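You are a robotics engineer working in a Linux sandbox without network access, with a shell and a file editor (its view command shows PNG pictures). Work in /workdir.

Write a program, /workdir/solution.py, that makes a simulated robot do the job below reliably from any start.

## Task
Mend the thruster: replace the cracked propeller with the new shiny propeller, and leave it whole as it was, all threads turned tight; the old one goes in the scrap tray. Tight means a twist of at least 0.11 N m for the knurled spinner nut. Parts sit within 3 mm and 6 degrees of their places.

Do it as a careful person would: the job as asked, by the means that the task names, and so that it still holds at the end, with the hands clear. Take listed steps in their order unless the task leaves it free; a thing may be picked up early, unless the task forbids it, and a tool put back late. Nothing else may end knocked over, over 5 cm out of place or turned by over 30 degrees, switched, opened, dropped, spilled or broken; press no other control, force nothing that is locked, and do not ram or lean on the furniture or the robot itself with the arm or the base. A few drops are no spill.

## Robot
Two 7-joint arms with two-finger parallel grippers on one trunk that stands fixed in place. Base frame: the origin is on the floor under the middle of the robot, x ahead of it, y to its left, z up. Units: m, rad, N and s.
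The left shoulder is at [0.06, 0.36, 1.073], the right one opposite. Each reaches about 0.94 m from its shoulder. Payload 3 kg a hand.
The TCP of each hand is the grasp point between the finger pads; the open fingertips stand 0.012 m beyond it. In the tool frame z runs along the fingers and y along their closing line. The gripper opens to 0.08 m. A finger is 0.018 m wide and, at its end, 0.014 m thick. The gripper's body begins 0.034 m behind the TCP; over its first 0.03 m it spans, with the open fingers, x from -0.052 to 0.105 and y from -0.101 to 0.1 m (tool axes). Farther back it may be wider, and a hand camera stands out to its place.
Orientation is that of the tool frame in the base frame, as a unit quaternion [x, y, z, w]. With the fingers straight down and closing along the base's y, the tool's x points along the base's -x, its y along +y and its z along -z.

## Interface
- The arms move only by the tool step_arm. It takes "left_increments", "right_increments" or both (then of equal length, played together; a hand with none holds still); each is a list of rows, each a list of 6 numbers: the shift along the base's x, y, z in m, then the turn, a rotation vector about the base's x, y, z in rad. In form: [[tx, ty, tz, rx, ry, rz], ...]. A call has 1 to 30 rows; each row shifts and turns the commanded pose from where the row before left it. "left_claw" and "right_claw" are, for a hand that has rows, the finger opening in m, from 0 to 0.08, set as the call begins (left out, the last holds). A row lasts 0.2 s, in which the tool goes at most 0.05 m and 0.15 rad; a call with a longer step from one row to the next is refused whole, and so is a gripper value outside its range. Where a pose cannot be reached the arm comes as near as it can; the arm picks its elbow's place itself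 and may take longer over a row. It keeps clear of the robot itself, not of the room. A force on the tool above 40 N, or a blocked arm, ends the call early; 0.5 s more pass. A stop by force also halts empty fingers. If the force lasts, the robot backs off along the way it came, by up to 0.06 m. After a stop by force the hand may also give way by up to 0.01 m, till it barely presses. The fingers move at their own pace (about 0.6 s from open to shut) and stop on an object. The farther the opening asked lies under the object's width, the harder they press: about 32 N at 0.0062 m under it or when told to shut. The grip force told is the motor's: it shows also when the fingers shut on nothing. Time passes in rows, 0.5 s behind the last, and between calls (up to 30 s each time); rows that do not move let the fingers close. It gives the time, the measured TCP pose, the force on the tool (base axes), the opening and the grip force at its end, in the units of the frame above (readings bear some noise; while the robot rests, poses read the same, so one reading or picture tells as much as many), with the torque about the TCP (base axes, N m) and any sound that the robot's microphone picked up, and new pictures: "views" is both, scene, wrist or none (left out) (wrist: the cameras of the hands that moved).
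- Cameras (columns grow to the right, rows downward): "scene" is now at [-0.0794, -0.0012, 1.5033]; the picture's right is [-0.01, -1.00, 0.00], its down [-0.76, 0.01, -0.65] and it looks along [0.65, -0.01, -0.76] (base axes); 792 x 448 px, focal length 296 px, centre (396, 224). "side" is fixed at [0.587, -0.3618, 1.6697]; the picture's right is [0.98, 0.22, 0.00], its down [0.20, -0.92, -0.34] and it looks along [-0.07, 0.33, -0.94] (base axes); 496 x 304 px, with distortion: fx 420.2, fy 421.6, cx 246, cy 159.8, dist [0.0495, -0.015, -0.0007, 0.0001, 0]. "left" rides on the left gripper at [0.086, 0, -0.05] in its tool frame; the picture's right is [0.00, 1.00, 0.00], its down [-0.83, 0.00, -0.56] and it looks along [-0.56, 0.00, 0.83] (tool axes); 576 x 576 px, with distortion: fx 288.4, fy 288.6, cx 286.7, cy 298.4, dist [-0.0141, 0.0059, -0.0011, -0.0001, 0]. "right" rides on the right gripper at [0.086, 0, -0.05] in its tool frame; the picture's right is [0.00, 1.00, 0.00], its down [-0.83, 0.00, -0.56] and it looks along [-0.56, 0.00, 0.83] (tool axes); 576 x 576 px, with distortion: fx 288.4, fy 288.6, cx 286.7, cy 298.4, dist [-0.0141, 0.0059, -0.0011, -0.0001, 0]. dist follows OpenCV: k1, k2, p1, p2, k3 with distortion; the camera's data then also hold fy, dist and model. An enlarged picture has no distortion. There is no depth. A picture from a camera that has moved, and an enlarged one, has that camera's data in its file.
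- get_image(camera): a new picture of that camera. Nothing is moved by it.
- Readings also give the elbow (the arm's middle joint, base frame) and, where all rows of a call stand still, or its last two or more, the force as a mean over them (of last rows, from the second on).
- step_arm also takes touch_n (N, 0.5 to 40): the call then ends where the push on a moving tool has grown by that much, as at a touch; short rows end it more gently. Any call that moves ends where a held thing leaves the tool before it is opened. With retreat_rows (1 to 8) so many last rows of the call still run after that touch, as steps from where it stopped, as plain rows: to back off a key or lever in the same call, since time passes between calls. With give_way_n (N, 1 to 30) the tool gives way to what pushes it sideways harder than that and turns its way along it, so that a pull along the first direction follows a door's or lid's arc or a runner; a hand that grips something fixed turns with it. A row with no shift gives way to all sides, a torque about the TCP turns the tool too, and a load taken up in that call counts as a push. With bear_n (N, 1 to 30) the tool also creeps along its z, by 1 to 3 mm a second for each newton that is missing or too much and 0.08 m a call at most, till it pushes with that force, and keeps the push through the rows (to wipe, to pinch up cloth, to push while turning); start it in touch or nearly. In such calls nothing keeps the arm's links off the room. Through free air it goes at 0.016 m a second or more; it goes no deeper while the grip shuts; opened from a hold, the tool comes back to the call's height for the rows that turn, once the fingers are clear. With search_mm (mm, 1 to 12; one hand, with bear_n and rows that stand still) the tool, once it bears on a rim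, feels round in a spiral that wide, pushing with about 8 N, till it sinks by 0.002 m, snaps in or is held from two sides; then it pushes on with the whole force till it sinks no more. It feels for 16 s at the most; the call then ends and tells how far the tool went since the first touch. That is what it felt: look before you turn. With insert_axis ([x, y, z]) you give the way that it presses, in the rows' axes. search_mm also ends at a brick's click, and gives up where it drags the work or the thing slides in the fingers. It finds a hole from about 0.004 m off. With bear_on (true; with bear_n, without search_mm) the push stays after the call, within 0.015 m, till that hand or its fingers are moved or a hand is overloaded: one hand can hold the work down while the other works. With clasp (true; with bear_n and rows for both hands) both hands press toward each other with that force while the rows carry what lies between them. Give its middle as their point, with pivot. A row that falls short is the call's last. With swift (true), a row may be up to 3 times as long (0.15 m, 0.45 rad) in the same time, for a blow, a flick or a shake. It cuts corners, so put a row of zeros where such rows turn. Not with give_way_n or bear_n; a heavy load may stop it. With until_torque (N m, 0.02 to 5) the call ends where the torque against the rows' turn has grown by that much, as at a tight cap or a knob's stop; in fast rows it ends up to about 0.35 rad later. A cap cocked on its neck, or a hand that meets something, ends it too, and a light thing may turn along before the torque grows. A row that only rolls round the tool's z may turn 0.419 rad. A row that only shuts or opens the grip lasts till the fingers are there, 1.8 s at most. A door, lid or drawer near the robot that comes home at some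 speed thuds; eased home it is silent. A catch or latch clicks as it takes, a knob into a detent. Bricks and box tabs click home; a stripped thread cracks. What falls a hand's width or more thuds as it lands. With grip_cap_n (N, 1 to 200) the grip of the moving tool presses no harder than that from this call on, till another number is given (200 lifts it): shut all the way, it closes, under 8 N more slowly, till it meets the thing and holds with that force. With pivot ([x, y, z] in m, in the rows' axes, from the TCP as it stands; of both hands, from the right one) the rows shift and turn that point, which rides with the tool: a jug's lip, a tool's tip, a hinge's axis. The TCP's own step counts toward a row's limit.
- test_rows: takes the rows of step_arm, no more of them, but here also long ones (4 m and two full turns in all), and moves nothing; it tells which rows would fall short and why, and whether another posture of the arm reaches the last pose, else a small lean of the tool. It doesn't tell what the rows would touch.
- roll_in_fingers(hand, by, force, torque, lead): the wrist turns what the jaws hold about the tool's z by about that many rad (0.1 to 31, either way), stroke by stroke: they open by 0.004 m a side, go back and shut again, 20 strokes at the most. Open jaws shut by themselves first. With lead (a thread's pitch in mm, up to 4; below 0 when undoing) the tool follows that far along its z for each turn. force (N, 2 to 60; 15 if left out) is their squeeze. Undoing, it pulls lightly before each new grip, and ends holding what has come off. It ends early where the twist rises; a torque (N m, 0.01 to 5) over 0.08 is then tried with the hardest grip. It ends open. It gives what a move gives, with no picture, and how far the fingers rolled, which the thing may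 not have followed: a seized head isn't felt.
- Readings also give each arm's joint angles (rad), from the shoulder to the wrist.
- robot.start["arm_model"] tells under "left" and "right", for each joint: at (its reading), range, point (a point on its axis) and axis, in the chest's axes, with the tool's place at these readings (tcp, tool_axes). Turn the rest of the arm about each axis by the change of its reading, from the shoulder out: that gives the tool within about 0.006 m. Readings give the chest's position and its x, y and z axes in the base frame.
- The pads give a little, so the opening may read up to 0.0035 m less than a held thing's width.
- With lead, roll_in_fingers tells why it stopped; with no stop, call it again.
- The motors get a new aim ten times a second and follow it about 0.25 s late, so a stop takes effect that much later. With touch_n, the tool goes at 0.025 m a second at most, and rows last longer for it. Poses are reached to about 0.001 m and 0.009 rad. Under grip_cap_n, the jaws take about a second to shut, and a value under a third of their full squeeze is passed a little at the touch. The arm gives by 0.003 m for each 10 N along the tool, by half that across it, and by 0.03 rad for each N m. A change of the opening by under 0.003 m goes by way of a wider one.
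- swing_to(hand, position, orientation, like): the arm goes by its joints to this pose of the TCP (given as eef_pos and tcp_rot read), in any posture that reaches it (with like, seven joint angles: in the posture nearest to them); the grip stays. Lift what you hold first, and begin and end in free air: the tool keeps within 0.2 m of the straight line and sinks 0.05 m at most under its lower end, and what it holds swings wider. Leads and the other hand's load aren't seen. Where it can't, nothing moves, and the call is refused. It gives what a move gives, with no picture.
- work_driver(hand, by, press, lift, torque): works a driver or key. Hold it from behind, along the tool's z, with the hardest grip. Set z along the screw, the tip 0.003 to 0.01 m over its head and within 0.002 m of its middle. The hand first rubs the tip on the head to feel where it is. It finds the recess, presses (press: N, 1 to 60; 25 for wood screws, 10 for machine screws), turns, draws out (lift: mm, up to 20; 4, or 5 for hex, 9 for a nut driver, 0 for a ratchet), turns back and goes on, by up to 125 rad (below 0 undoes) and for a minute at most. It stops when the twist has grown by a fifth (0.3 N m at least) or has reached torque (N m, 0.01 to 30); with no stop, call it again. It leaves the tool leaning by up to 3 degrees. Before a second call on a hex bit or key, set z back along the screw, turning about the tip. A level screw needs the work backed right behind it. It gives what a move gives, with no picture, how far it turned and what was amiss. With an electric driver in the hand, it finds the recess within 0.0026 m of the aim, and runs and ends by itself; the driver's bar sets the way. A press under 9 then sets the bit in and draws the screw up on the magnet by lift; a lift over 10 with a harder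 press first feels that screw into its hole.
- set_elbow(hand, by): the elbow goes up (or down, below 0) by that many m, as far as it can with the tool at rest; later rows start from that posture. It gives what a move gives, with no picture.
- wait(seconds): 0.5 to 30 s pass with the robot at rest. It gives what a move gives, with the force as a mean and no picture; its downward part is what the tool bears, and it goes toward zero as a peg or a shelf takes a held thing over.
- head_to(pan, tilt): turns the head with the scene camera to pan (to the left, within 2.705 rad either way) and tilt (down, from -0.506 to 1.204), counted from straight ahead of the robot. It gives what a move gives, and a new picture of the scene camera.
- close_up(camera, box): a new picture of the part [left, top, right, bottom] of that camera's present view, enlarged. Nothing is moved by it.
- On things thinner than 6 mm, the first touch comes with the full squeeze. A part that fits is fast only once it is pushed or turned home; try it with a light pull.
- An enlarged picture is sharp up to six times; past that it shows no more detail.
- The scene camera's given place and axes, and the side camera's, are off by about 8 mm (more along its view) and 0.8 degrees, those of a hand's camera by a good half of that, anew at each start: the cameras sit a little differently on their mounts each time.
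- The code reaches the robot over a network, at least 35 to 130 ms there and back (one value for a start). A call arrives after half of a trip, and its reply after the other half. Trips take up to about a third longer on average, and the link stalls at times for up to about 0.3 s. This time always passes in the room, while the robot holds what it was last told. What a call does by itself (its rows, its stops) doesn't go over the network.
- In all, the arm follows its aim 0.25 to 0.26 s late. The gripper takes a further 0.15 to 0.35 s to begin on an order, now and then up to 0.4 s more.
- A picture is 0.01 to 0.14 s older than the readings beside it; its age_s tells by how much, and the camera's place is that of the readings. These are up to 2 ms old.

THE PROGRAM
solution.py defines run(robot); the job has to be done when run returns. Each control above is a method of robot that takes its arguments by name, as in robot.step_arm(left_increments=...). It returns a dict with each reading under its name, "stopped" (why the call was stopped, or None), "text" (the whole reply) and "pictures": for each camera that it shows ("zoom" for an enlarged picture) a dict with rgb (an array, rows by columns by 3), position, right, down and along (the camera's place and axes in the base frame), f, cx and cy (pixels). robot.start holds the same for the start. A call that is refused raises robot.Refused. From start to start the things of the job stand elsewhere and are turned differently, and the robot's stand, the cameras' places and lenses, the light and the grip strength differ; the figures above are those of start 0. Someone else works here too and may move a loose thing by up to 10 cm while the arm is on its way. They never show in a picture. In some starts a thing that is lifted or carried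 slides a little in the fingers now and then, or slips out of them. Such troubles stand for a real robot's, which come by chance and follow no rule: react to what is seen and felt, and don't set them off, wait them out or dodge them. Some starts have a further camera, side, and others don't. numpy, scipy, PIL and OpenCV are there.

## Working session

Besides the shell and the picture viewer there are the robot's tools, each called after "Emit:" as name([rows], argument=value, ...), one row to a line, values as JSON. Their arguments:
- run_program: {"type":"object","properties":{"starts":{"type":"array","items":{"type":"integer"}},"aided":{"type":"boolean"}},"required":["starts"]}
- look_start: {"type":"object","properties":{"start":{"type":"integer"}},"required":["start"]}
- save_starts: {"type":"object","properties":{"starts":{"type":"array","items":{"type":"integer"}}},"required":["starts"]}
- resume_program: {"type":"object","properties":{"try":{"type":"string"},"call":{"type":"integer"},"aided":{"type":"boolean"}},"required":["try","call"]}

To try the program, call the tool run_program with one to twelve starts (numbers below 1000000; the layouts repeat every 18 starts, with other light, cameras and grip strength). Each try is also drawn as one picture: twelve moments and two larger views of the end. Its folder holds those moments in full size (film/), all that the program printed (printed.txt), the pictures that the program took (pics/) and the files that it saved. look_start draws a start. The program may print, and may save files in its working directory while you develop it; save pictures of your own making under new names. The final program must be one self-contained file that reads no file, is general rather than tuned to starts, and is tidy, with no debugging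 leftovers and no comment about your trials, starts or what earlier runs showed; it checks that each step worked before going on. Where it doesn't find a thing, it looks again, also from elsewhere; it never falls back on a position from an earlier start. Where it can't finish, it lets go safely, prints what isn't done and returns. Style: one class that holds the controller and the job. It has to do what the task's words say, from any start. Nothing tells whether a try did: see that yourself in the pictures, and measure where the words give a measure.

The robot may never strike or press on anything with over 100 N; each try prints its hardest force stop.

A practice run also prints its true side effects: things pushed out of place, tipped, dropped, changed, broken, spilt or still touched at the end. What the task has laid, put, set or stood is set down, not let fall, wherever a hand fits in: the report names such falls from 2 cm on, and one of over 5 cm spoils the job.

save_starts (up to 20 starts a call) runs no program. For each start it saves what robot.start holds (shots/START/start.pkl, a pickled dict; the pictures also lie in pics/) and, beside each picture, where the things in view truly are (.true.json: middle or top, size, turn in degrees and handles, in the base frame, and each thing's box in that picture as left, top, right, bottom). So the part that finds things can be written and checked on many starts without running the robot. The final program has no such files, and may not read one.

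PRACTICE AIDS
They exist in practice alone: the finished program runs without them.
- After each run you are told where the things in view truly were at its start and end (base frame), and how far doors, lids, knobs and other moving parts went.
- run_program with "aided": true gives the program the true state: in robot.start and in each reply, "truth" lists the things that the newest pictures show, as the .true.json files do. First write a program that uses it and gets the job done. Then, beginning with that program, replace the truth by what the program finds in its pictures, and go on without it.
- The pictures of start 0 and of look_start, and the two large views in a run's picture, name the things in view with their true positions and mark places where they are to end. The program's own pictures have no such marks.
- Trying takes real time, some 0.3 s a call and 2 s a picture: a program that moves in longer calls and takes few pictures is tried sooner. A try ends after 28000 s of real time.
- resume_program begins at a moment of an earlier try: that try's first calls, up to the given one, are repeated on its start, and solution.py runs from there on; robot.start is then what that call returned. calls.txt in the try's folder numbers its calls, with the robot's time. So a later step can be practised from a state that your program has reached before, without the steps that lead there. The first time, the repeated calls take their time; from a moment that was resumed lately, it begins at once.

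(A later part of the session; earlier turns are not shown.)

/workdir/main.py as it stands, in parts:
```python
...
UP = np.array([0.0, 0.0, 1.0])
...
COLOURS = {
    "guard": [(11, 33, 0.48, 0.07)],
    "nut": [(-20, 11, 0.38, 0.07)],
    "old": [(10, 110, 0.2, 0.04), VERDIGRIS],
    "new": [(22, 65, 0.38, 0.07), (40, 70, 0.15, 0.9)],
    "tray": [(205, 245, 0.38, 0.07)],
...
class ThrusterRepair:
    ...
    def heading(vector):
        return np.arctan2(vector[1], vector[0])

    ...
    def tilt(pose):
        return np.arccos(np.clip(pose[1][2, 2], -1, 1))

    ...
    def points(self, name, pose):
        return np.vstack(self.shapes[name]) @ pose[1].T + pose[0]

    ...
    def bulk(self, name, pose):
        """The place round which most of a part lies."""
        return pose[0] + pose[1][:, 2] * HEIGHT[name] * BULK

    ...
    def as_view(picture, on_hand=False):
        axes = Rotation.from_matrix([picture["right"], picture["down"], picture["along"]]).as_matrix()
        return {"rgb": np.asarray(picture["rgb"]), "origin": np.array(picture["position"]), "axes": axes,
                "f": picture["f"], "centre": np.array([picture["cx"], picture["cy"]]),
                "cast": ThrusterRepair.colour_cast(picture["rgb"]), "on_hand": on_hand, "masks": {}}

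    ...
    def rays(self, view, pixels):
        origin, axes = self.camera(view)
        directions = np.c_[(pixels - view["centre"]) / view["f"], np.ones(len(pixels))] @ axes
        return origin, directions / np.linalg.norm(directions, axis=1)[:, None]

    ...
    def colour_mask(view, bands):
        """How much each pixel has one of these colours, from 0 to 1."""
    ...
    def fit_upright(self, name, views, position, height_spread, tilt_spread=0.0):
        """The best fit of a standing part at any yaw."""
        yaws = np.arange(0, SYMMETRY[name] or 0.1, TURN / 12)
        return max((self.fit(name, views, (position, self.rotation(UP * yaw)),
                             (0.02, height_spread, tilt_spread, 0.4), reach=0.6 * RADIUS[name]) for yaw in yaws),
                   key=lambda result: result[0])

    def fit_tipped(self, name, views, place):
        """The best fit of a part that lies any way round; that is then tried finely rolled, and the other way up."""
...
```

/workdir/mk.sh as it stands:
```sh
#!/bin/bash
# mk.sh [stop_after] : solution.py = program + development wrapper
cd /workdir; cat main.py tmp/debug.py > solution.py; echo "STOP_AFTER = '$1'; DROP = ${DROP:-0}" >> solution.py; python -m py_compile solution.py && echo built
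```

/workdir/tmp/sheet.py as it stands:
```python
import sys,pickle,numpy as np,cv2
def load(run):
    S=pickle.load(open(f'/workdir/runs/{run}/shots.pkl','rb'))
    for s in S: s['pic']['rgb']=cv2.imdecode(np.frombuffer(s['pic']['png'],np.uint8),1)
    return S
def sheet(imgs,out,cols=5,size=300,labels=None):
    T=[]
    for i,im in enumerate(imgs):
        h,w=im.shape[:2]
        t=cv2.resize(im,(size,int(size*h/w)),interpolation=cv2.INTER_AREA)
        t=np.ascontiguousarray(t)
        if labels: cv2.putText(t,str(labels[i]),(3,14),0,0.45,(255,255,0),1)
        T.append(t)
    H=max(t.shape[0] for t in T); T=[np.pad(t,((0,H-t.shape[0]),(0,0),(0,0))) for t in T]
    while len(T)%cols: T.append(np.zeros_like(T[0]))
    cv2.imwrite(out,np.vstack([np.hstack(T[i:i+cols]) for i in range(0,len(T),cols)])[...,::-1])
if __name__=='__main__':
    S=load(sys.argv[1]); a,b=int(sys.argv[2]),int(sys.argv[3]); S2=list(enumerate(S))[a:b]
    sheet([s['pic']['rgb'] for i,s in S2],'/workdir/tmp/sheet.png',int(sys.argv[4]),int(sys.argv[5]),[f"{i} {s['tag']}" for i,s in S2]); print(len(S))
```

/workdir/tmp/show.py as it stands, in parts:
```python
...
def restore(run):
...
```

Emit:
run_program(starts=[1000,1001,1002,1003,1004,1005,1006,1007,1008,1009,1010,1011])

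```text
start 1000: the program ran to its end; ended at 932 s after 712 calls; force stops 1, the hardest at 44 N; side effects: none; picture: runs/029_start1000/film.png
truly, at the start (base frame, m): shiny propeller middle [0.79, -0.147, 0.753], turned 0.0 degrees; knurled spinner nut middle [0.636, 0.0, 0.825], turned -45.0 degrees; duct guard middle [0.636, 0.0, 0.823], turned -45.0 degrees; cracked propeller middle [0.641, -0.004, 0.801], turned -45.0 degrees; scrap tray top [0.487, 0.065, 0.744], turned -55.0 degrees; scrap tray middle [0.487, 0.065, 0.752], turned -55.0 degrees; thruster leaflet middle [0.768, 0.114, 0.873], turned -45.0 degrees
truly, at the end (base frame, m): shiny propeller middle [0.638, 0.005, 0.801], turned 74.0 degrees; knurled spinner nut middle [0.636, 0.0, 0.825], turned -150.0 degrees; duct guard middle [0.636, 0.0, 0.823], turned -46.0 degrees; cracked propeller middle [0.491, 0.061, 0.757], turned -47.0 degrees; scrap tray top [0.487, 0.065, 0.744], turned -56.0 degrees; scrap tray middle [0.487, 0.065, 0.752], turned -56.0 degrees; thruster leaflet middle [0.768, 0.114, 0.873], turned -45.0 degrees
Trouble: the nut slipped out of the fingers
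Trouble: the arm did not arrive: fell short
Trouble: the nut does not go onto the shaft
The thruster is mended.

start 1001: the program ran to its end; ended at 539 s after 399 calls; force stops 0; side effects: none; picture: runs/029_start1001/film.png
truly, at the start (base frame, m): shiny propeller middle [0.557, -0.105, 0.753], turned 168.0 degrees; knurled spinner nut middle [0.636, 0.0, 0.825], turned -45.0 degrees; duct guard middle [0.636, 0.0, 0.823], turned -45.0 degrees; cracked propeller middle [0.641, -0.004, 0.801], turned -45.0 degrees; scrap tray top [0.477, 0.02, 0.744], turned -38.0 degrees; thruster leaflet middle [0.761, 0.121, 0.873], turned -45.0 degrees
truly, at the end (base frame, m): shiny propeller middle [0.631, -0.002, 0.801], turned -165.0 degrees; knurled spinner nut middle [0.636, 0.0, 0.825], turned -153.0 degrees; duct guard middle [0.636, 0.0, 0.823], turned -46.0 degrees; cracked propeller middle [0.48, 0.016, 0.757], turned -54.0 degrees; scrap tray top [0.477, 0.02, 0.744], turned -38.0 degrees; scrap tray middle [0.477, 0.02, 0.752], turned -38.0 degrees; thruster leaflet middle [0.761, 0.121, 0.873], turned -45.0 degrees
Trouble: the cracked propeller slipped out of the fingers
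The thruster is mended.

start 1002: the program ran to its end; ended at 532 s after 378 calls; force stops 0; side effects: none; picture: runs/029_start1002/film.png
truly, at the start (base frame, m): shiny propeller middle [0.631, -0.134, 0.753], turned -126.0 degrees; knurled spinner nut middle [0.636, 0.0, 0.825], turned -45.0 degrees; duct guard middle [0.636, 0.0, 0.823], turned -45.0 degrees; cracked propeller middle [0.641, -0.004, 0.801], turned -45.0 degrees; scrap tray top [0.465, 0.065, 0.744], turned -30.0 degrees; thruster leaflet middle [0.776, 0.099, 0.873], turned -47.0 degrees; scrap tray middle [0.465, 0.065, 0.752], turned -30.0 degrees
truly, at the end (base frame, m): shiny propeller middle [0.631, -0.001, 0.801], turned -166.0 degrees; knurled spinner nut middle [0.636, 0.0, 0.825], turned -97.0 degrees; duct guard middle [0.636, 0.0, 0.823], turned -47.0 degrees; cracked propeller middle [0.471, 0.06, 0.757], turned -48.0 degrees; scrap tray top [0.465, 0.065, 0.744], turned -30.0 degrees; scrap tray middle [0.465, 0.065, 0.752], turned -30.0 degrees; thruster leaflet middle [0.776, 0.099, 0.873], turned -47.0 degrees
The thruster is mended.

start 1003: the program ran to its end; ended at 589 s after 422 calls; force stops 0; side effects: none; picture: runs/029_start1003/film.png
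truly, at the start (base frame, m): shiny propeller middle [0.586, -0.097, 0.753], turned 176.0 degrees; knurled spinner nut middle [0.636, 0.0, 0.825], turned -45.0 degrees; duct guard middle [0.636, 0.0, 0.823], turned -45.0 degrees; cracked propeller middle [0.641, -0.004, 0.801], turned -45.0 degrees; scrap tray top [0.493, 0.048, 0.744], turned -50.0 degrees; scrap tray middle [0.493, 0.048, 0.752], turned -50.0 degrees; thruster leaflet middle [0.753, 0.126, 0.873], turned -45.0 degrees
truly, at the end (base frame, m): shiny propeller middle [0.631, -0.001, 0.801], turned -166.0 degrees; knurled spinner nut middle [0.636, 0.0, 0.825], turned -147.0 degrees; duct guard middle [0.636, 0.0, 0.823], turned -44.0 degrees; cracked propeller middle [0.497, 0.045, 0.757], turned -45.0 degrees; scrap tray top [0.494, 0.048, 0.744], turned -50.0 degrees; scrap tray middle [0.494, 0.048, 0.752], turned -50.0 degrees; thruster leaflet middle [0.753, 0.126, 0.873], turned -45.0 degrees
Trouble: the new propeller slipped out of the fingers
Trouble: the new propeller slipped out of the fingers
Trouble: the nut slipped out of the fingers
The thruster is mended.

start 1004: the program ran to its end; ended at 482 s after 331 calls; force stops 0; side effects: none; picture: runs/029_start1004/film.png
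truly, at the start (base frame, m): shiny propeller middle [0.702, -0.117, 0.753], turned -85.0 degrees; knurled spinner nut middle [0.672, 0.035, 0.825], turned -45.0 degrees; duct guard middle [0.672, 0.035, 0.823], turned -45.0 degrees; cracked propeller middle [0.676, 0.031, 0.801], turned -45.0 degrees; scrap tray top [0.523, 0.083, 0.744], turned -12.0 degrees; thruster leaflet middle [0.779, 0.168, 0.873], turned -42.0 degrees; scrap tray middle [0.523, 0.083, 0.752], turned -12.0 degrees
truly, at the end (base frame, m): shiny propeller middle [0.676, 0.032, 0.801], turned -45.0 degrees; knurled spinner nut middle [0.672, 0.035, 0.825], turned -147.0 degrees; duct guard middle [0.672, 0.035, 0.823], turned -46.0 degrees; cracked propeller middle [0.528, 0.079, 0.757], turned -35.0 degrees; scrap tray top [0.523, 0.083, 0.744], turned -12.0 degrees; scrap tray middle [0.523, 0.083, 0.752], turned -12.0 degrees; thruster leaflet middle [0.779, 0.168, 0.873], turned -42.0 degrees
The thruster is mended.

start 1005: the program ran to its end; ended at 603 s after 446 calls; force stops 0; side effects: none; picture: runs/029_start1005/film.png
truly, at the start (base frame, m): shiny propeller middle [0.541, -0.085, 0.753], turned -123.0 degrees; knurled spinner nut middle [0.636, 0.0, 0.825], turned -45.0 degrees; duct guard middle [0.636, 0.0, 0.823], turned -45.0 degrees; cracked propeller middle [0.641, -0.004, 0.801], turned -45.0 degrees; scrap tray top [0.453, 0.034, 0.744], turned -33.0 degrees; scrap tray middle [0.453, 0.034, 0.752], turned -33.0 degrees; thruster leaflet middle [0.78, 0.114, 0.873], turned -45.0 degrees
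truly, at the end (base frame, m): shiny propeller middle [0.63, -0.002, 0.801], turned -166.0 degrees; knurled spinner nut middle [0.636, 0.0, 0.825], turned -162.0 degrees; duct guard middle [0.636, 0.0, 0.823], turned -44.0 degrees; cracked propeller middle [0.456, 0.03, 0.757], turned -45.0 degrees; scrap tray top [0.453, 0.034, 0.744], turned -33.0 degrees; scrap tray middle [0.453, 0.034, 0.752], turned -33.0 degrees; thruster leaflet middle [0.78, 0.114, 0.873], turned -45.0 degrees
Trouble: the nut slipped out of the fingers
Trouble: the guard slipped out of the fingers
Trouble: the guard slipped out of the fingers
The thruster is mended.

start 1006: the program ran to its end; ended at 500 s after 352 calls; force stops 0; side effects: none; picture: runs/029_start1006/film.png
truly, at the start (base frame, m): shiny propeller middle [0.756, -0.181, 0.753], turned -25.0 degrees; knurled spinner nut middle [0.707, 0.0, 0.825], turned -45.0 degrees; duct guard middle [0.707, 0.0, 0.823], turned -45.0 degrees; cracked propeller middle [0.711, -0.004, 0.801], turned -45.0 degrees; scrap tray top [0.529, 0.023, 0.744], turned -55.0 degrees; scrap tray middle [0.529, 0.023, 0.752], turned -55.0 degrees; thruster leaflet middle [0.81, 0.145, 0.873], turned -47.0 degrees
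truly, at the end (base frame, m): shiny propeller middle [0.711, -0.004, 0.801], turned -46.0 degrees; knurled spinner nut middle [0.707, 0.0, 0.825], turned -130.0 degrees; duct guard middle [0.707, 0.0, 0.823], turned -46.0 degrees; cracked propeller middle [0.533, 0.018, 0.757], turned -45.0 degrees; scrap tray top [0.529, 0.023, 0.744], turned -55.0 degrees; scrap tray middle [0.529, 0.023, 0.752], turned -55.0 degrees; thruster leaflet middle [0.81, 0.145, 0.873], turned -47.0 degrees
The thruster is mended.

start 1007: the program ran to its end; ended at 485 s after 352 calls; force stops 0; side effects: none; picture: runs/029_start1007/film.png
truly, at the start (base frame, m): shiny propeller middle [0.583, -0.143, 0.753], turned 15.0 degrees; knurled spinner nut middle [0.636, 0.0, 0.825], turned -45.0 degrees; duct guard middle [0.636, 0.0, 0.823], turned -45.0 degrees; cracked propeller middle [0.641, -0.004, 0.801], turned -45.0 degrees; scrap tray top [0.478, 0.064, 0.744], turned -33.0 degrees; thruster leaflet middle [0.79, 0.098, 0.873], turned -46.0 degrees; scrap tray middle [0.478, 0.064, 0.752], turned -33.0 degrees
truly, at the end (base frame, m): shiny propeller middle [0.638, 0.005, 0.801], turned 75.0 degrees; knurled spinner nut middle [0.636, 0.0, 0.825], turned -100.0 degrees; duct guard middle [0.636, 0.0, 0.823], turned -46.0 degrees; cracked propeller middle [0.482, 0.059, 0.757], turned -46.0 degrees; scrap tray top [0.478, 0.064, 0.744], turned -33.0 degrees; scrap tray middle [0.478, 0.064, 0.752], turned -33.0 degrees; thruster leaflet middle [0.79, 0.098, 0.873], turned -46.0 degrees
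The thruster is mended.

start 1008: the program ran to its end; ended at 460 s after 333 calls; force stops 0; side effects: none; picture: runs/029_start1008/film.png
truly, at the start (base frame, m): shiny propeller middle [0.722, -0.217, 0.753], turned 78.0 degrees; knurled spinner nut middle [0.636, 0.0, 0.825], turned -45.0 degrees; duct guard middle [0.636, 0.0, 0.823], turned -45.0 degrees; cracked propeller middle [0.641, -0.004, 0.801], turned -45.0 degrees; scrap tray top [0.462, 0.014, 0.744], turned -35.0 degrees; thruster leaflet middle [0.747, 0.131, 0.873], turned -43.0 degrees; scrap tray middle [0.462, 0.014, 0.752], turned -35.0 degrees
truly, at the end (base frame, m): shiny propeller middle [0.638, 0.005, 0.801], turned 75.0 degrees; knurled spinner nut middle [0.636, 0.0, 0.825], turned -113.0 degrees; duct guard middle [0.636, 0.0, 0.823], turned -46.0 degrees; cracked propeller middle [0.466, 0.01, 0.757], turned -45.0 degrees; scrap tray top [0.462, 0.014, 0.744], turned -35.0 degrees; scrap tray middle [0.462, 0.014, 0.752], turned -35.0 degrees; thruster leaflet middle [0.747, 0.131, 0.873], turned -43.0 degrees
The thruster is mended.

start 1009: the program ran to its end; ended at 503 s after 373 calls; force stops 0; side effects: none; picture: runs/029_start1009/film.png
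truly, at the start (base frame, m): shiny propeller middle [0.716, -0.241, 0.753], turned 150.0 degrees; knurled spinner nut middle [0.566, -0.071, 0.825], turned -45.0 degrees; duct guard middle [0.566, -0.071, 0.823], turned -45.0 degrees; cracked propeller middle [0.57, -0.075, 0.801], turned -45.0 degrees; scrap tray top [0.421, -0.027, 0.744], turned -16.0 degrees; thruster leaflet middle [0.679, 0.068, 0.873], turned -46.0 degrees; scrap tray middle [0.421, -0.027, 0.752], turned -16.0 degrees
truly, at the end (base frame, m): shiny propeller middle [0.56, -0.073, 0.801], turned -165.0 degrees; knurled spinner nut middle [0.566, -0.071, 0.825], turned -67.0 degrees; duct guard middle [0.566, -0.071, 0.823], turned -48.0 degrees; cracked propeller middle [0.425, -0.031, 0.757], turned -47.0 degrees; scrap tray top [0.421, -0.027, 0.744], turned -16.0 degrees; scrap tray middle [0.421, -0.027, 0.752], turned -16.0 degrees; thruster leaflet middle [0.679, 0.068, 0.873], turned -46.0 degrees
Trouble: the nut slipped out of the fingers
The thruster is mended.

start 1010: the program ran to its end; ended at 514 s after 365 calls; force stops 0; side effects: none; picture: runs/029_start1010/film.png
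truly, at the start (base frame, m): shiny propeller middle [0.713, -0.246, 0.753], turned 89.0 degrees; knurled spinner nut middle [0.672, -0.035, 0.825], turned -45.0 degrees; duct guard middle [0.672, -0.035, 0.823], turned -45.0 degrees; cracked propeller middle [0.676, -0.039, 0.801], turned -45.0 degrees; scrap tray top [0.525, 0.059, 0.744], turned -53.0 degrees; thruster leaflet middle [0.803, 0.078, 0.873], turned -46.0 degrees; scrap tray middle [0.525, 0.059, 0.752], turned -53.0 degrees
truly, at the end (base frame, m): shiny propeller middle [0.673, -0.03, 0.801], turned 75.0 degrees; knurled spinner nut middle [0.672, -0.035, 0.825], turned -148.0 degrees; duct guard middle [0.672, -0.035, 0.823], turned -46.0 degrees; cracked propeller middle [0.528, 0.055, 0.757], turned -44.0 degrees; scrap tray top [0.525, 0.059, 0.744], turned -53.0 degrees; scrap tray middle [0.525, 0.059, 0.752], turned -53.0 degrees; thruster leaflet middle [0.803, 0.078, 0.873], turned -46.0 degrees
The thruster is mended.

start 1011: the program ran to its end; ended at 508 s after 384 calls; force stops 0; side effects: none; picture: runs/029_start1011/film.png
truly, at the start (base frame, m): shiny propeller middle [0.742, -0.103, 0.753], turned -133.0 degrees; knurled spinner nut middle [0.636, 0.0, 0.825], turned -45.0 degrees; duct guard middle [0.636, 0.0, 0.823], turned -45.0 degrees; cracked propeller middle [0.641, -0.004, 0.801], turned -45.0 degrees; scrap tray top [0.512, 0.104, 0.744], turned -66.0 degrees; thruster leaflet middle [0.759, 0.123, 0.873], turned -45.0 degrees; scrap tray middle [0.512, 0.104, 0.752], turned -66.0 degrees
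truly, at the end (base frame, m): shiny propeller middle [0.631, -0.002, 0.801], turned -166.0 degrees; knurled spinner nut middle [0.636, 0.0, 0.825], turned -87.0 degrees; duct guard middle [0.636, 0.0, 0.823], turned -46.0 degrees; cracked propeller middle [0.516, 0.101, 0.757], turned -49.0 degrees; scrap tray top [0.513, 0.105, 0.744], turned -66.0 degrees; scrap tray middle [0.513, 0.105, 0.752], turned -66.0 degrees; thruster leaflet middle [0.759, 0.123, 0.873], turned -45.0 degrees
The thruster is mended.
```

View /workdir/runs/029_start1000/film.png

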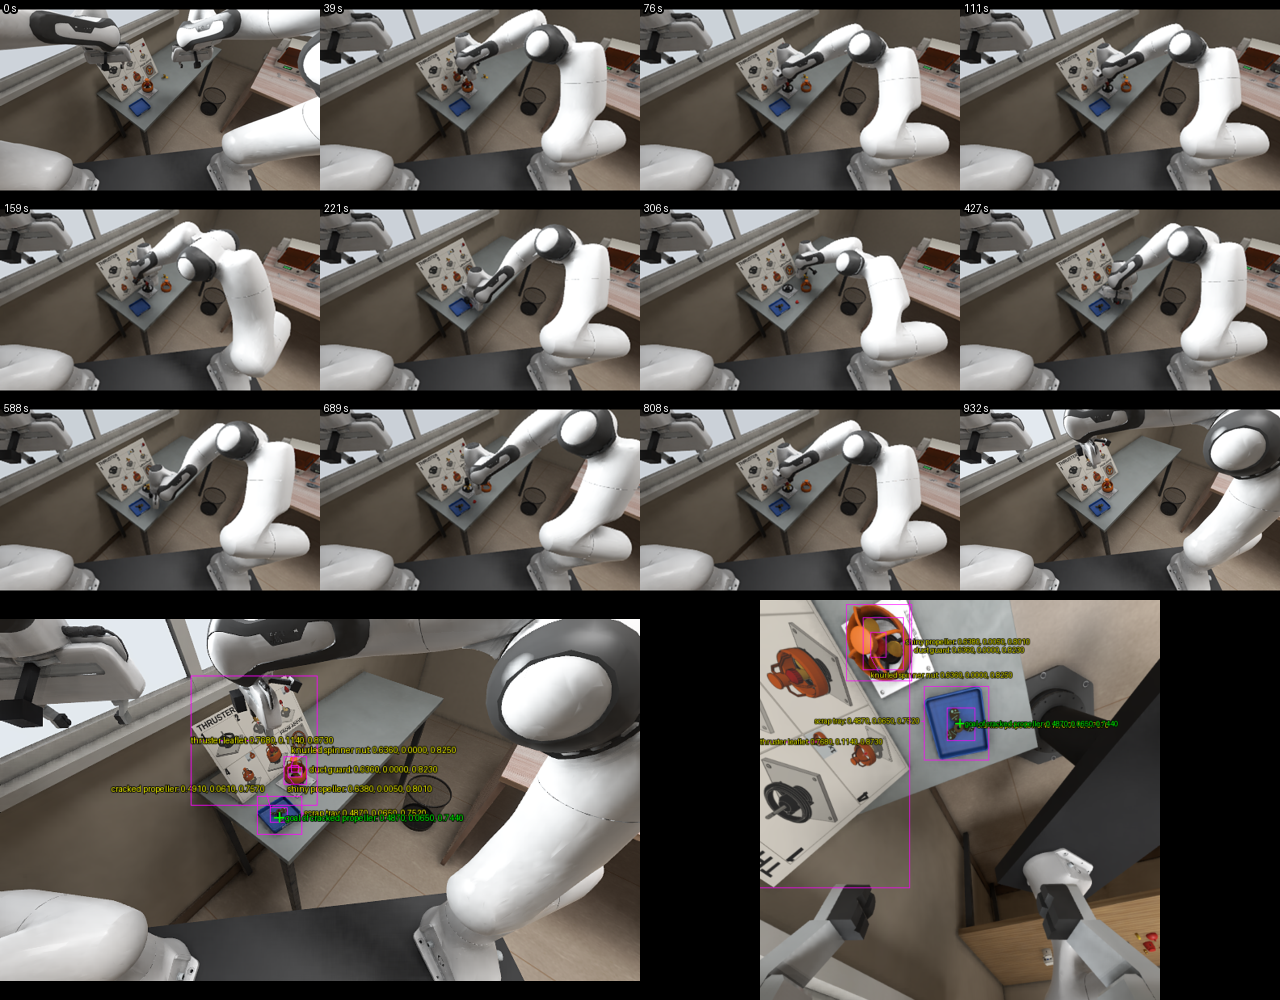

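```bash
cd /workdir; cp main.py tmp/main_v029.py; ls runs/029_start1000/pics | wc -l; ls runs/029_start1000/pics | grep png | tr '\n' ' ' | cut -c1-1500; echo; grep -v step_arm runs/029_start1000/calls.txt | awk '{printf "%s:%s:%s ", $1,$2,substr($4,1,1)}' | cut -c1-2600
```

```text
270
000_left.png 000_right.png 000_scene.png 000_side.png 001_zoom.png 002_zoom.png 003_zoom.png 009_zoom.png 012_zoom.png 016_zoom.png 020_zoom.png 023_zoom.png 027_zoom.png 034_zoom.png 048_zoom.png 049_zoom.png 148_zoom.png 151_zoom.png 156_zoom.png 159_zoom.png 162_zoom.png 166_zoom.png 169_zoom.png 172_zoom.png 175_zoom.png 178_zoom.png 181_zoom.png 192_zoom.png 193_zoom.png 202_zoom.png 205_zoom.png 209_zoom.png 211_zoom.png 224_zoom.png 225_zoom.png 234_zoom.png 237_zoom.png 240_zoom.png 243_zoom.png 247_zoom.png 250_zoom.png 252_zoom.png 255_zoom.png 259_zoom.png 269_zoom.png 277_zoom.png 284_zoom.png 287_zoom.png 290_zoom.png 293_zoom.png 296_zoom.png 306_zoom.png 307_zoom.png 315_zoom.png 318_zoom.png 320_zoom.png 324_zoom.png 327_zoom.png 335_zoom.png 336_zoom.png 345_zoom.png 348_zoom.png 350_zoom.png 353_zoom.png 356_zoom.png 364_zoom.png 365_zoom.png 373_zoom.png 377_zoom.png 379_zoom.png 382_zoom.png 385_zoom.png 396_zoom.png 397_zoom.png 405_zoom.png 408_zoom.png 410_zoom.png 413_zoom.png 417_zoom.png 426_zoom.png 427_zoom.png 435_zoom.png 438_zoom.png 441_zoom.png 444_zoom.png 447_zoom.png 455_zoom.png 465_zoom.png 466_zoom.png 471_zoom.png 478_zoom.png 481_zoom.png 483_zoom.png 486_zoom.png 489_zoom.png 500_zoom.png 512_zoom.png 516_zoom.png 529_zoom.png 533_zoom.png 548_zoom.png 552_zoom.png 553_zoom.png 557_zoom.png 564_zoom.png 567_zoom.png 571_zoom.png 574_zoom.png 577_zoom.png 581_zoom.png 583_zoom.png 586_zoom.png 589_zoom.png 596_zoom.png 597_zoom.png 601

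1:0.1:c 2:0.2:c 3:0.8:c 7:7.3:w 8:7.4:c 10:10.0:w 11:10.1:c 13:15.9:w 14:16.0:c 16:19.9:w 17:19.9:c 19:23.8:w 20:23.9:c 22:27.7:w 23:27.8:c 29:38.2:c 31:40.6:w 33:44.1:w 39:50.7:w 40:50.8:c 41:51.0:c 117:173.8:w 121:178.0:w 122:178.1:c 124:182.4:w 125:182.4:c 128:189.2:w 129:189.2:c 131:191.7:w 132:191.8:c 134:194.8:w 135:194.9:c 137:198.4:w 138:198.4:c 140:201.1:w 141:201.2:c 143:204.7:w 144:204.7:c 146:209.0:c 148:215.4:w 149:215.5:c 151:218.9:w 152:219.0:c 161:228.6:w 162:228.7:c 163:229.0:c 170:238.8:w 171:238.8:c 173:242.3:w 174:242.4:c 176:245.2:w 177:245.3:c 179:247.4:c 181:251.7:w 183:255.2:w 190:262.5:w 191:262.6:c 192:262.8:c 199:274.6:w 200:274.6:c 202:278.1:w 203:278.2:c 205:280.2:w 206:280.3:c 208:283.7:w 209:283.8:c 211:291.1:w 212:291.1:c 214:294.6:w 215:294.7:c 217:297.7:c 219:303.7:w 220:303.8:c 222:307.4:w 223:307.4:c 232:319.2:w 233:319.3:c 239:327.4:w 240:327.4:c 246:334.0:w 247:334.0:c 249:337.5:w 250:337.6:c 252:341.7:c 254:348.4:w 255:348.4:c 257:352.0:w 258:352.1:c 266:361.4:w 267:361.4:c 268:361.7:c 275:370.1:w 276:370.1:c 278:373.6:w 279:373.6:c 281:378.3:c 283:385.1:w 284:385.2:c 286:388.8:w 287:388.8:c 294:397.5:w 295:397.6:c 296:397.9:c 303:407.4:w 304:407.5:c 306:410.9:w 307:411.0:c 309:415.9:c 311:422.5:w 312:422.5:c 314:425.9:w 315:426.0:c 321:437.3:w 322:437.4:c 323:437.7:c 330:447.3:w 331:447.4:c 333:450.9:w 334:450.9:c 336:455.2:c 338:462.0:w 339:462.1:c 341:465.6:w 342:465.7:c 351:475.4:w 352:475.5:c 353:475.8:c 360:484.3:w 361:484.3:c 363:487.8:w 364:487.9:c 366:492.1:c 368:498.9:w 369:499.0:c 371:502.6:w 372:502.6:c 380:511.4:w 381:511.5:c 382:511.8:c 389:521.3:w 390:521.4:c 392:524.8:w 393:524.9:c 395:530.1:c 397:536.5:w 398:536.6:c 400:540.2:w 401:540.3:c 408:549.1:w 409:549.1:c 418:557.5:w 419:557.5:c 420:557.7:c 423:564.2:w 424:564.3:c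 430:570.9:w 431:571.0:c 433:574.4:w 434:574.5:c 436:576.8:c 438:583.1:w 439:583.2:c 441:586.8:w 442:586.8:c 451:596.0:w 452:596.0:c 463:613.1:w 464:613.2:c 467:616.1:w 468:616.2:c 479:633.0:w 480:633.1:c 483:636.0:w 484:636.1:c 497:654.8:w 498:654.9:c 501:658.5:w 502:658.6:c 503:658.8:c 506:665.4:w 507:665.4:c 513:672.0:w 514:672.0:c 516:675.5:w 517:675.6:c 520:681.0:w 521:681.1:c 523:683.5:w 524:683.6:c 526:686.5:w 527:686.6:c 529:690.1:w 530:690.1:c 532:693.3:c 534:700.0:w 535:700.1:c 537:703.5:w 538:703.5:c 544:711.2:w 545:711.3:c 546:711.5:c 549:715.2:w 550:715.2:c 555:721.8:w 556:721.9:c 558:725.4:w 559:725.4:c 561:727.5:c 563:734.3:w 564:734.4:c 566:737.9:w 567:738.0:c 576:747.2:w 577:747.3:c 586:755.3:w 587:755.4:c 643:854.1:w 644:854.2:c 663:874.5:w 664:874.5:c 666:878.0:w 
```

```bash
cd /workdir; cat > tmp/pics.py <<'EOF'
import sys; sys.path.insert(0,'/workdir/tmp')
from sheet import sheet
import cv2
run=sys.argv[3]; ids=sys.argv[4].split(',')
sheet([cv2.imread(f'/workdir/runs/{run}/pics/{i}_zoom.png')[...,::-1].copy() for i in ids],'/workdir/tmp/sheet.png',int(sys.argv[2]),int(sys.argv[1]),ids)
EOF
python tmp/pics.py 190 8 029_start1000 259,269,277,284,293,296,306,315,324,327,335,345,353,356,364,373,382,385,396,405,413,417,426,435,444,447,455,465,478,486,489,500,512,516,529,533,548,552,564,567,581,589,596,601
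```

```text
(no output)
```

View /workdir/tmp/sheet.png

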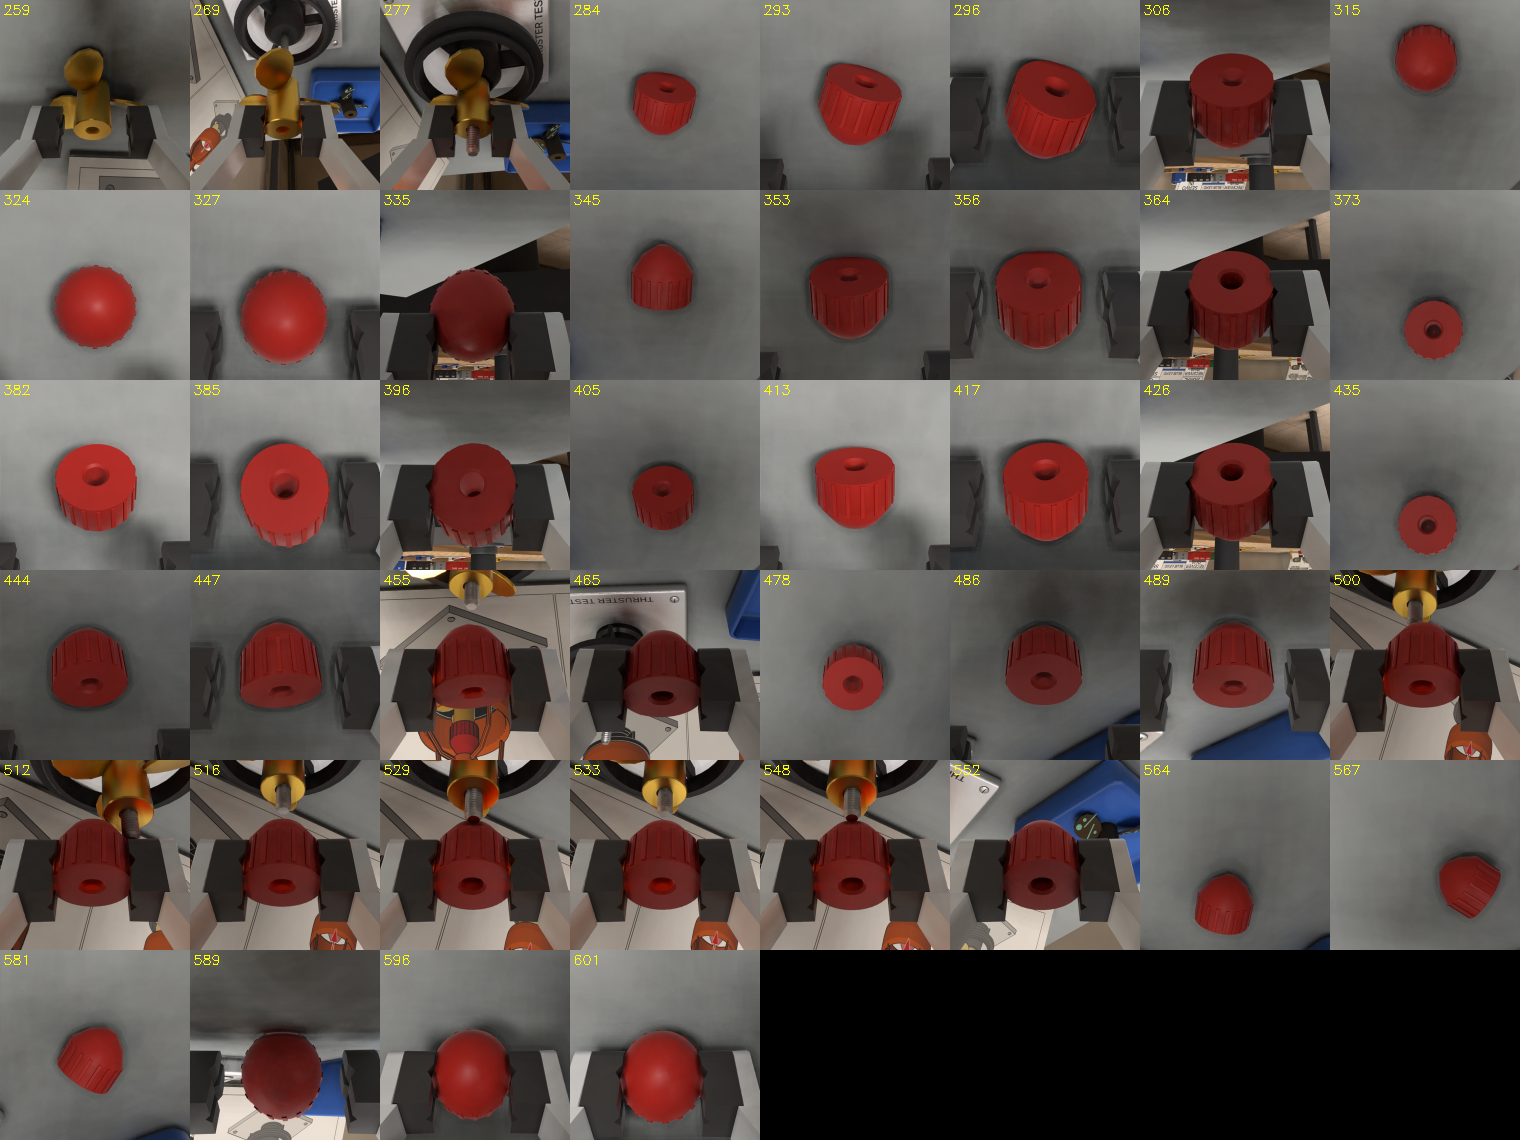

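```bash
cd /workdir; ./mk.sh refit_nut
```

```text
built
```

Emit:
run_program(starts=[1000], aided=true)

```text
start 1000: the program ran to its end; ended at 488 s after 337 calls; force stops 0; side effects: none; picture: runs/030_start1000/film.png
truly, at the start (base frame, m): shiny propeller middle [0.79, -0.147, 0.753], turned 0.0 degrees; knurled spinner nut middle [0.636, 0.0, 0.825], turned -45.0 degrees; duct guard middle [0.636, 0.0, 0.823], turned -45.0 degrees; cracked propeller middle [0.641, -0.004, 0.801], turned -45.0 degrees; scrap tray top [0.487, 0.065, 0.744], turned -55.0 degrees; scrap tray middle [0.487, 0.065, 0.752], turned -55.0 degrees; thruster leaflet middle [0.768, 0.114, 0.873], turned -45.0 degrees
truly, at the end (base frame, m): shiny propeller middle [0.64, -0.004, 0.801], turned -44.0 degrees; knurled spinner nut middle [0.636, 0.0, 0.825], turned -178.0 degrees; duct guard middle [0.651, -0.141, 0.782], turned -45.0 degrees; cracked propeller middle [0.492, 0.062, 0.757], turned -39.0 degrees; scrap tray top [0.487, 0.065, 0.744], turned -55.0 degrees; thruster leaflet middle [0.768, 0.114, 0.873], turned -45.0 degrees; scrap tray middle [0.487, 0.065, 0.752], turned -55.0 degrees
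Trouble: the cracked propeller slipped out of the fingers
Not done: screw the nut on tight; snap the guard back on; leave the cracked propeller in the tray
```

```bash
cd /workdir; cp main.py solution.py; d=$(ls -d runs/*start1000 | tail -1); echo $d; grep -v " m[0-9]" $d/log.txt | sed -n '/TROUBLE/,$p' | grep -E "nut|TROUBLE" | grep -v -E "AXIS|FIT" | sed -E 's/ +/ /g' | cut -c1-125 | head -60
```

```text
runs/030_start1000
 202.8 TROUBLE the cracked propeller slipped out of the fingers
 342.8 STEP refit_nut table 0.7404 axis [ 0.63641097 -0.00007394 0. ]
 351.2 UPR(0s) nut [40, 41] 1.00 [ 0.5157 -0.0587 0.741 ] tilt 0 yaw -0 err [0.7 1.2 1. ] dyaw -0 ttilt 0
 351.2 APPROACH nut tilt 0 yaw 80 lean 0 open 38 proper
 366.3 GRIP nut [-0. -0. 13.8] [ 0. 0. -1.]
 370.4 GRIP nut [-0. 0. 13.8] [ 0. -0. -1.]
```

```bash
cd /workdir; cat runs/029_start1000/pics/284_zoom.json | head -c 700; echo; cat > tmp/load.py <<'EOF'
import sys,json; sys.path.insert(0,'/workdir/tmp')
from show import *
def loader(run, ref):
    j,D=restore(ref); v0=[v for v in D['views'] if v['on_hand']][0]
    pos,ax,_=v0['tool']; off=(v0['origin']-pos)@ax; cam=v0['axes']@ax
    def view(i,opening=0.08):
        p=json.load(open(f'/workdir/runs/{run}/pics/{i:03d}_zoom.json')); p['rgb']=cv2.imread(f'/workdir/runs/{run}/pics/{i:03d}_zoom.png')[...,::-1].copy()
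        v=j.as_view(p,True); v['cast']=v0['cast']; v['id']=i
        # optical axes of a zoom equal those of the camera
        A=v['axes'].T@cam; v['tool']=(v['origin']-A@off,A,opening); return v
    return j,D,view
def centroid(j,name,V):
    A=np.zeros((3,3)); b=np.zeros(3)
    for v in V:
        m=j.colour_mask(v,COLOURS[name])>0.5; n,l,s,c=cv2.connectedComponentsWithStats(m.astype(np.uint8)); k=1+s[1:,4].argmax()
        o,(d,)=j.rays(v,c[[k]]); P=np.eye(3)-np.outer(d,d); A+=P; b+=P@o
    return np.linalg.solve(A,b)
EOF
cat > tmp/t1.py <<'EOF'
from load import *
j,D,view=loader('029_start1000','030_start1000')
def ps(r): return '%.3f %s tilt %3.0f head %4.0f low %.1f'%(r[0],j.bulk('nut',r[1]).round(4),np.degrees(j.tilt(r[1])),np.degrees(j.heading(r[1][1][:,2])),1000*(j.points('nut',r[1])[:,2].min()-j.table))
for a,b,c in ((284,287,293),(315,318,324),(345,348,353),(373,377,382),(405,408,413),(435,438,444),(478,481,486),(564,567,None),(577,581,None)):
    V=[view(a),view(b)]; p=centroid(j,'nut',V)
    print(a,'upr',ps(j.fit_upright('nut',V,p-UP*0.008,0.01,0.15)))
    print('    tip',ps(j.fit_tipped('nut',V,p)))
    if c: print('    3v ',ps(j.fit_tipped('nut',V+[view(c,0.038),view(c+3+(c==413),0.038)],p)))
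EOF
cd tmp; python t1.py
```

```text
{"position": [0.5667, -0.1291, 0.9418], "right": [-0.823, -0.5681, -0.001], "down": [-0.4694, 0.679, 0.5645], "along": [-0.3199, 0.465, -0.8255], "f": 1481.3, "cx": 296.7, "cy": 541.7, "age_s": 0.045}
284 upr 0.666 [ 0.5169 -0.0573  0.7531] tilt  14 head -133 low 1.8
    tip 1.000 [ 0.5171 -0.0568  0.7516] tilt  97 head  113 low -1.2
    3v  0.998 [ 0.5173 -0.0569  0.7515] tilt  97 head  115 low -1.3
315 upr 1.000 [ 0.525  -0.062   0.7501] tilt   1 head  -36 low 1.4
    tip 1.000 [ 0.525  -0.062   0.7501] tilt   1 head  -36 low 1.4
    3v  1.000 [ 0.5251 -0.0621  0.7501] tilt   2 head  -58 low 1.1
345 upr 0.536 [ 0.5139 -0.0589  0.7533] tilt  14 head  -24 low 1.9
    tip 0.886 [ 0.5127 -0.0585  0.7511] tilt 103 head  -10 low -1.7
    3v  0.995 [ 0.5133 -0.0586  0.7515] tilt  95 head  -14 low -1.4
373 upr 0.997 [ 0.4907 -0.0616  0.7565] tilt  32 head  -10 low 2.7
    tip 0.996 [ 0.4876 -0.0613  0.752 ] tilt 146 head  174 low -1.0
    3v  0.989 [ 0.488  -0.0619  0.7532] tilt 146 head  179 low 0.3
405 upr 0.787 [ 0.5009 -0.0583  0.7532] tilt  11 head -100 low 2.5
    tip 1.000 [ 0.5001 -0.0581  0.7519] tilt 117 head  177 low -0.5
    3v  0.998 [ 0.5004 -0.0584  0.7528] tilt 118 head  178 low 0.5
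435 upr 0.976 [ 0.4907 -0.0582  0.7558] tilt  31 head  -12 low 2.1
    tip 0.996 [ 0.4876 -0.0579  0.7514] tilt 146 head  172 low -1.6
    3v  0.996 [ 0.4881 -0.0585  0.7526] tilt 146 head -180 low -0.5
478 upr 0.962 [ 0.516  -0.0569  0.7595] tilt   1 head  -93 low 10.8
    tip 0.968 [ 0.5161 -0.0568  0.7535] tilt 179 head   80 low -0.8
    3v  0.986 [ 0.516  -0.0568  0.7536] tilt 177 head   83 low -0.7
564 upr 0.569 [ 0.5233 -0.0383  0.7549] tilt   9 head  170 low 4.5
    tip 1.000 [ 0.5238 -0.0384  0.7512] tilt  95 head -111 low -1.6
577 upr 0.486 [ 0.5236 -0.0385  0.7549] tilt   5 head   62 low 5.3
    tip 0.762 [ 0.5235 -0.0386  0.7518] tilt 133 head -113 low -0.9
```

```bash
cd /workdir/tmp; cat > t1.py <<'EOF'
from load import *
j,D,view=loader('029_start1000','030_start1000')
for i in (284,287,293,296,306,307,315,318,324,327,335,336,345,348,353,356,364,365,373,377,385,396,397,417,426,447,455,489,589,596,601):
    p,A,_=view(i)['tool']; print(i,p.round(3),'yaw %.0f lean %.0f'%(np.degrees(j.heading(A[:,1])-np.pi/2),np.degrees(np.arctan2(-A[2,0],-A[2,2]))),end=' | ' if i%2 else '\n')
print()
def ps(r): return '%.3f %s tilt %3.0f head %4.0f low %.1f'%(r[0],j.bulk('nut',r[1]).round(4),np.degrees(j.tilt(r[1])),np.degrees(j.heading(r[1][1][:,2])),1000*(j.points('nut',r[1])[:,2].min()-j.table))
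rng=np.random.default_rng(0)
for a,b in ((315,318),(345,348)):
    V=[view(a),view(b)]; c=centroid(j,'nut',V)
    for k in range(4):
        p=c+rng.normal(size=3)*[0.006,0.006,0.003]
        print(a,'upr',ps(j.fit_upright('nut',V,p-UP*0.008,0.01,0.15)),' tip',ps(j.fit_tipped('nut',V,p)))
EOF
python t1.py
```

```text
284 [ 0.519 -0.058  0.891] yaw -235 lean 0
287 [ 0.517 -0.06   0.891] yaw 56 lean -0 | 293 [ 0.51  -0.047  0.785] yaw -229 lean -25 | 296 [ 0.518 -0.057  0.757] yaw -229 lean -25
306 [ 0.512 -0.058  0.775] yaw -189 lean 20
307 [ 0.512 -0.058  0.775] yaw -189 lean 20 | 315 [ 0.51  -0.058  0.889] yaw -189 lean 0 | 318 [ 0.511 -0.06   0.89 ] yaw -258 lean 0
324 [ 0.494 -0.061  0.778] yaw -180 lean -45
327 [ 0.515 -0.062  0.757] yaw -180 lean -45 | 335 [ 0.516 -0.059  0.804] yaw -190 lean 25 | 336 [ 0.516 -0.059  0.804] yaw -190 lean 25
345 [ 0.509 -0.058  0.892] yaw -190 lean 0 | 348 [ 0.508 -0.06   0.891] yaw -259 lean 0
353 [ 0.523 -0.061  0.786] yaw -14 lean -20 | 356 [ 0.514 -0.059  0.758] yaw -14 lean -20
364 [ 0.51  -0.058  0.794] yaw -183 lean 20
365 [ 0.51  -0.058  0.794] yaw -183 lean 20 | 373 [ 0.507 -0.058  0.89 ] yaw -183 lean 0 | 377 [ 0.507 -0.059  0.891] yaw -252 lean 0 | 385 [ 0.486 -0.059  0.757] yaw -186 lean -45 | 396 [ 0.51  -0.059  0.772] yaw -186 lean 20
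397 [ 0.511 -0.06   0.772] yaw -186 lean 20 | 417 [ 0.499 -0.057  0.759] yaw -183 lean -40 | 426 [ 0.511 -0.058  0.794] yaw -183 lean 20
447 [ 0.491 -0.06   0.761] yaw -7 lean -30 | 455 [0.636 0.    0.857] yaw 42 lean 4 | 489 [ 0.518 -0.059  0.765] yaw 80 lean -0 | 589 [ 0.523 -0.043  0.758] yaw 67 lean 26 | 596 [ 0.512 -0.062  0.775] yaw 28 lean -30
601 [ 0.513 -0.061  0.76 ] yaw 28 lean -35 | 
315 upr 1.000 [ 0.525  -0.062   0.7501] tilt   1 head  -36 low 1.4  tip 1.000 [ 0.525  -0.062   0.7501] tilt   1 head  -36 low 1.4
315 upr 1.000 [ 0.525  -0.062   0.7501] tilt   1 head  -36 low 1.4  tip 1.000 [ 0.525  -0.062   0.7501] tilt   1 head  -36 low 1.4
315 upr 1.000 [ 0.525  -0.062   0.7501] tilt   1 head  -36 low 1.4  tip 1.000 [ 0.525  -0.062   0.7501] tilt   1 head  -36 low 1.4
315 upr 1.000 [ 0.525  -0.062   0.7501] tilt   1 head  -36 low 1.4  tip 1.000 [ 0.525  -0.062   0.7501] tilt   1 head  -36 low 1.4
345 upr 0.477 [ 0.5135 -0.0603  0.7541] tilt  39 head  -74 low -0.3  tip 0.997 [ 0.5131 -0.0586  0.7508] tilt  94 head  -14 low -2.1
345 upr 0.595 [ 0.5138 -0.0592  0.7532] tilt  24 head  -40 low 0.4  tip 0.997 [ 0.5131 -0.0586  0.7507] tilt  94 head  -14 low -2.1
345 upr 0.452 [ 0.5133 -0.0586  0.7538] tilt   4 head    0 low 4.4  tip 0.997 [ 0.5131 -0.0585  0.7507] tilt  94 head  -14 low -2.1
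345 upr 0.506 [ 0.5127 -0.0572  0.7517] tilt  30 head  103 low -1.9  tip 0.997 [ 0.5132 -0.0586  0.7508] tilt  94 head  -14 low -2.0
```

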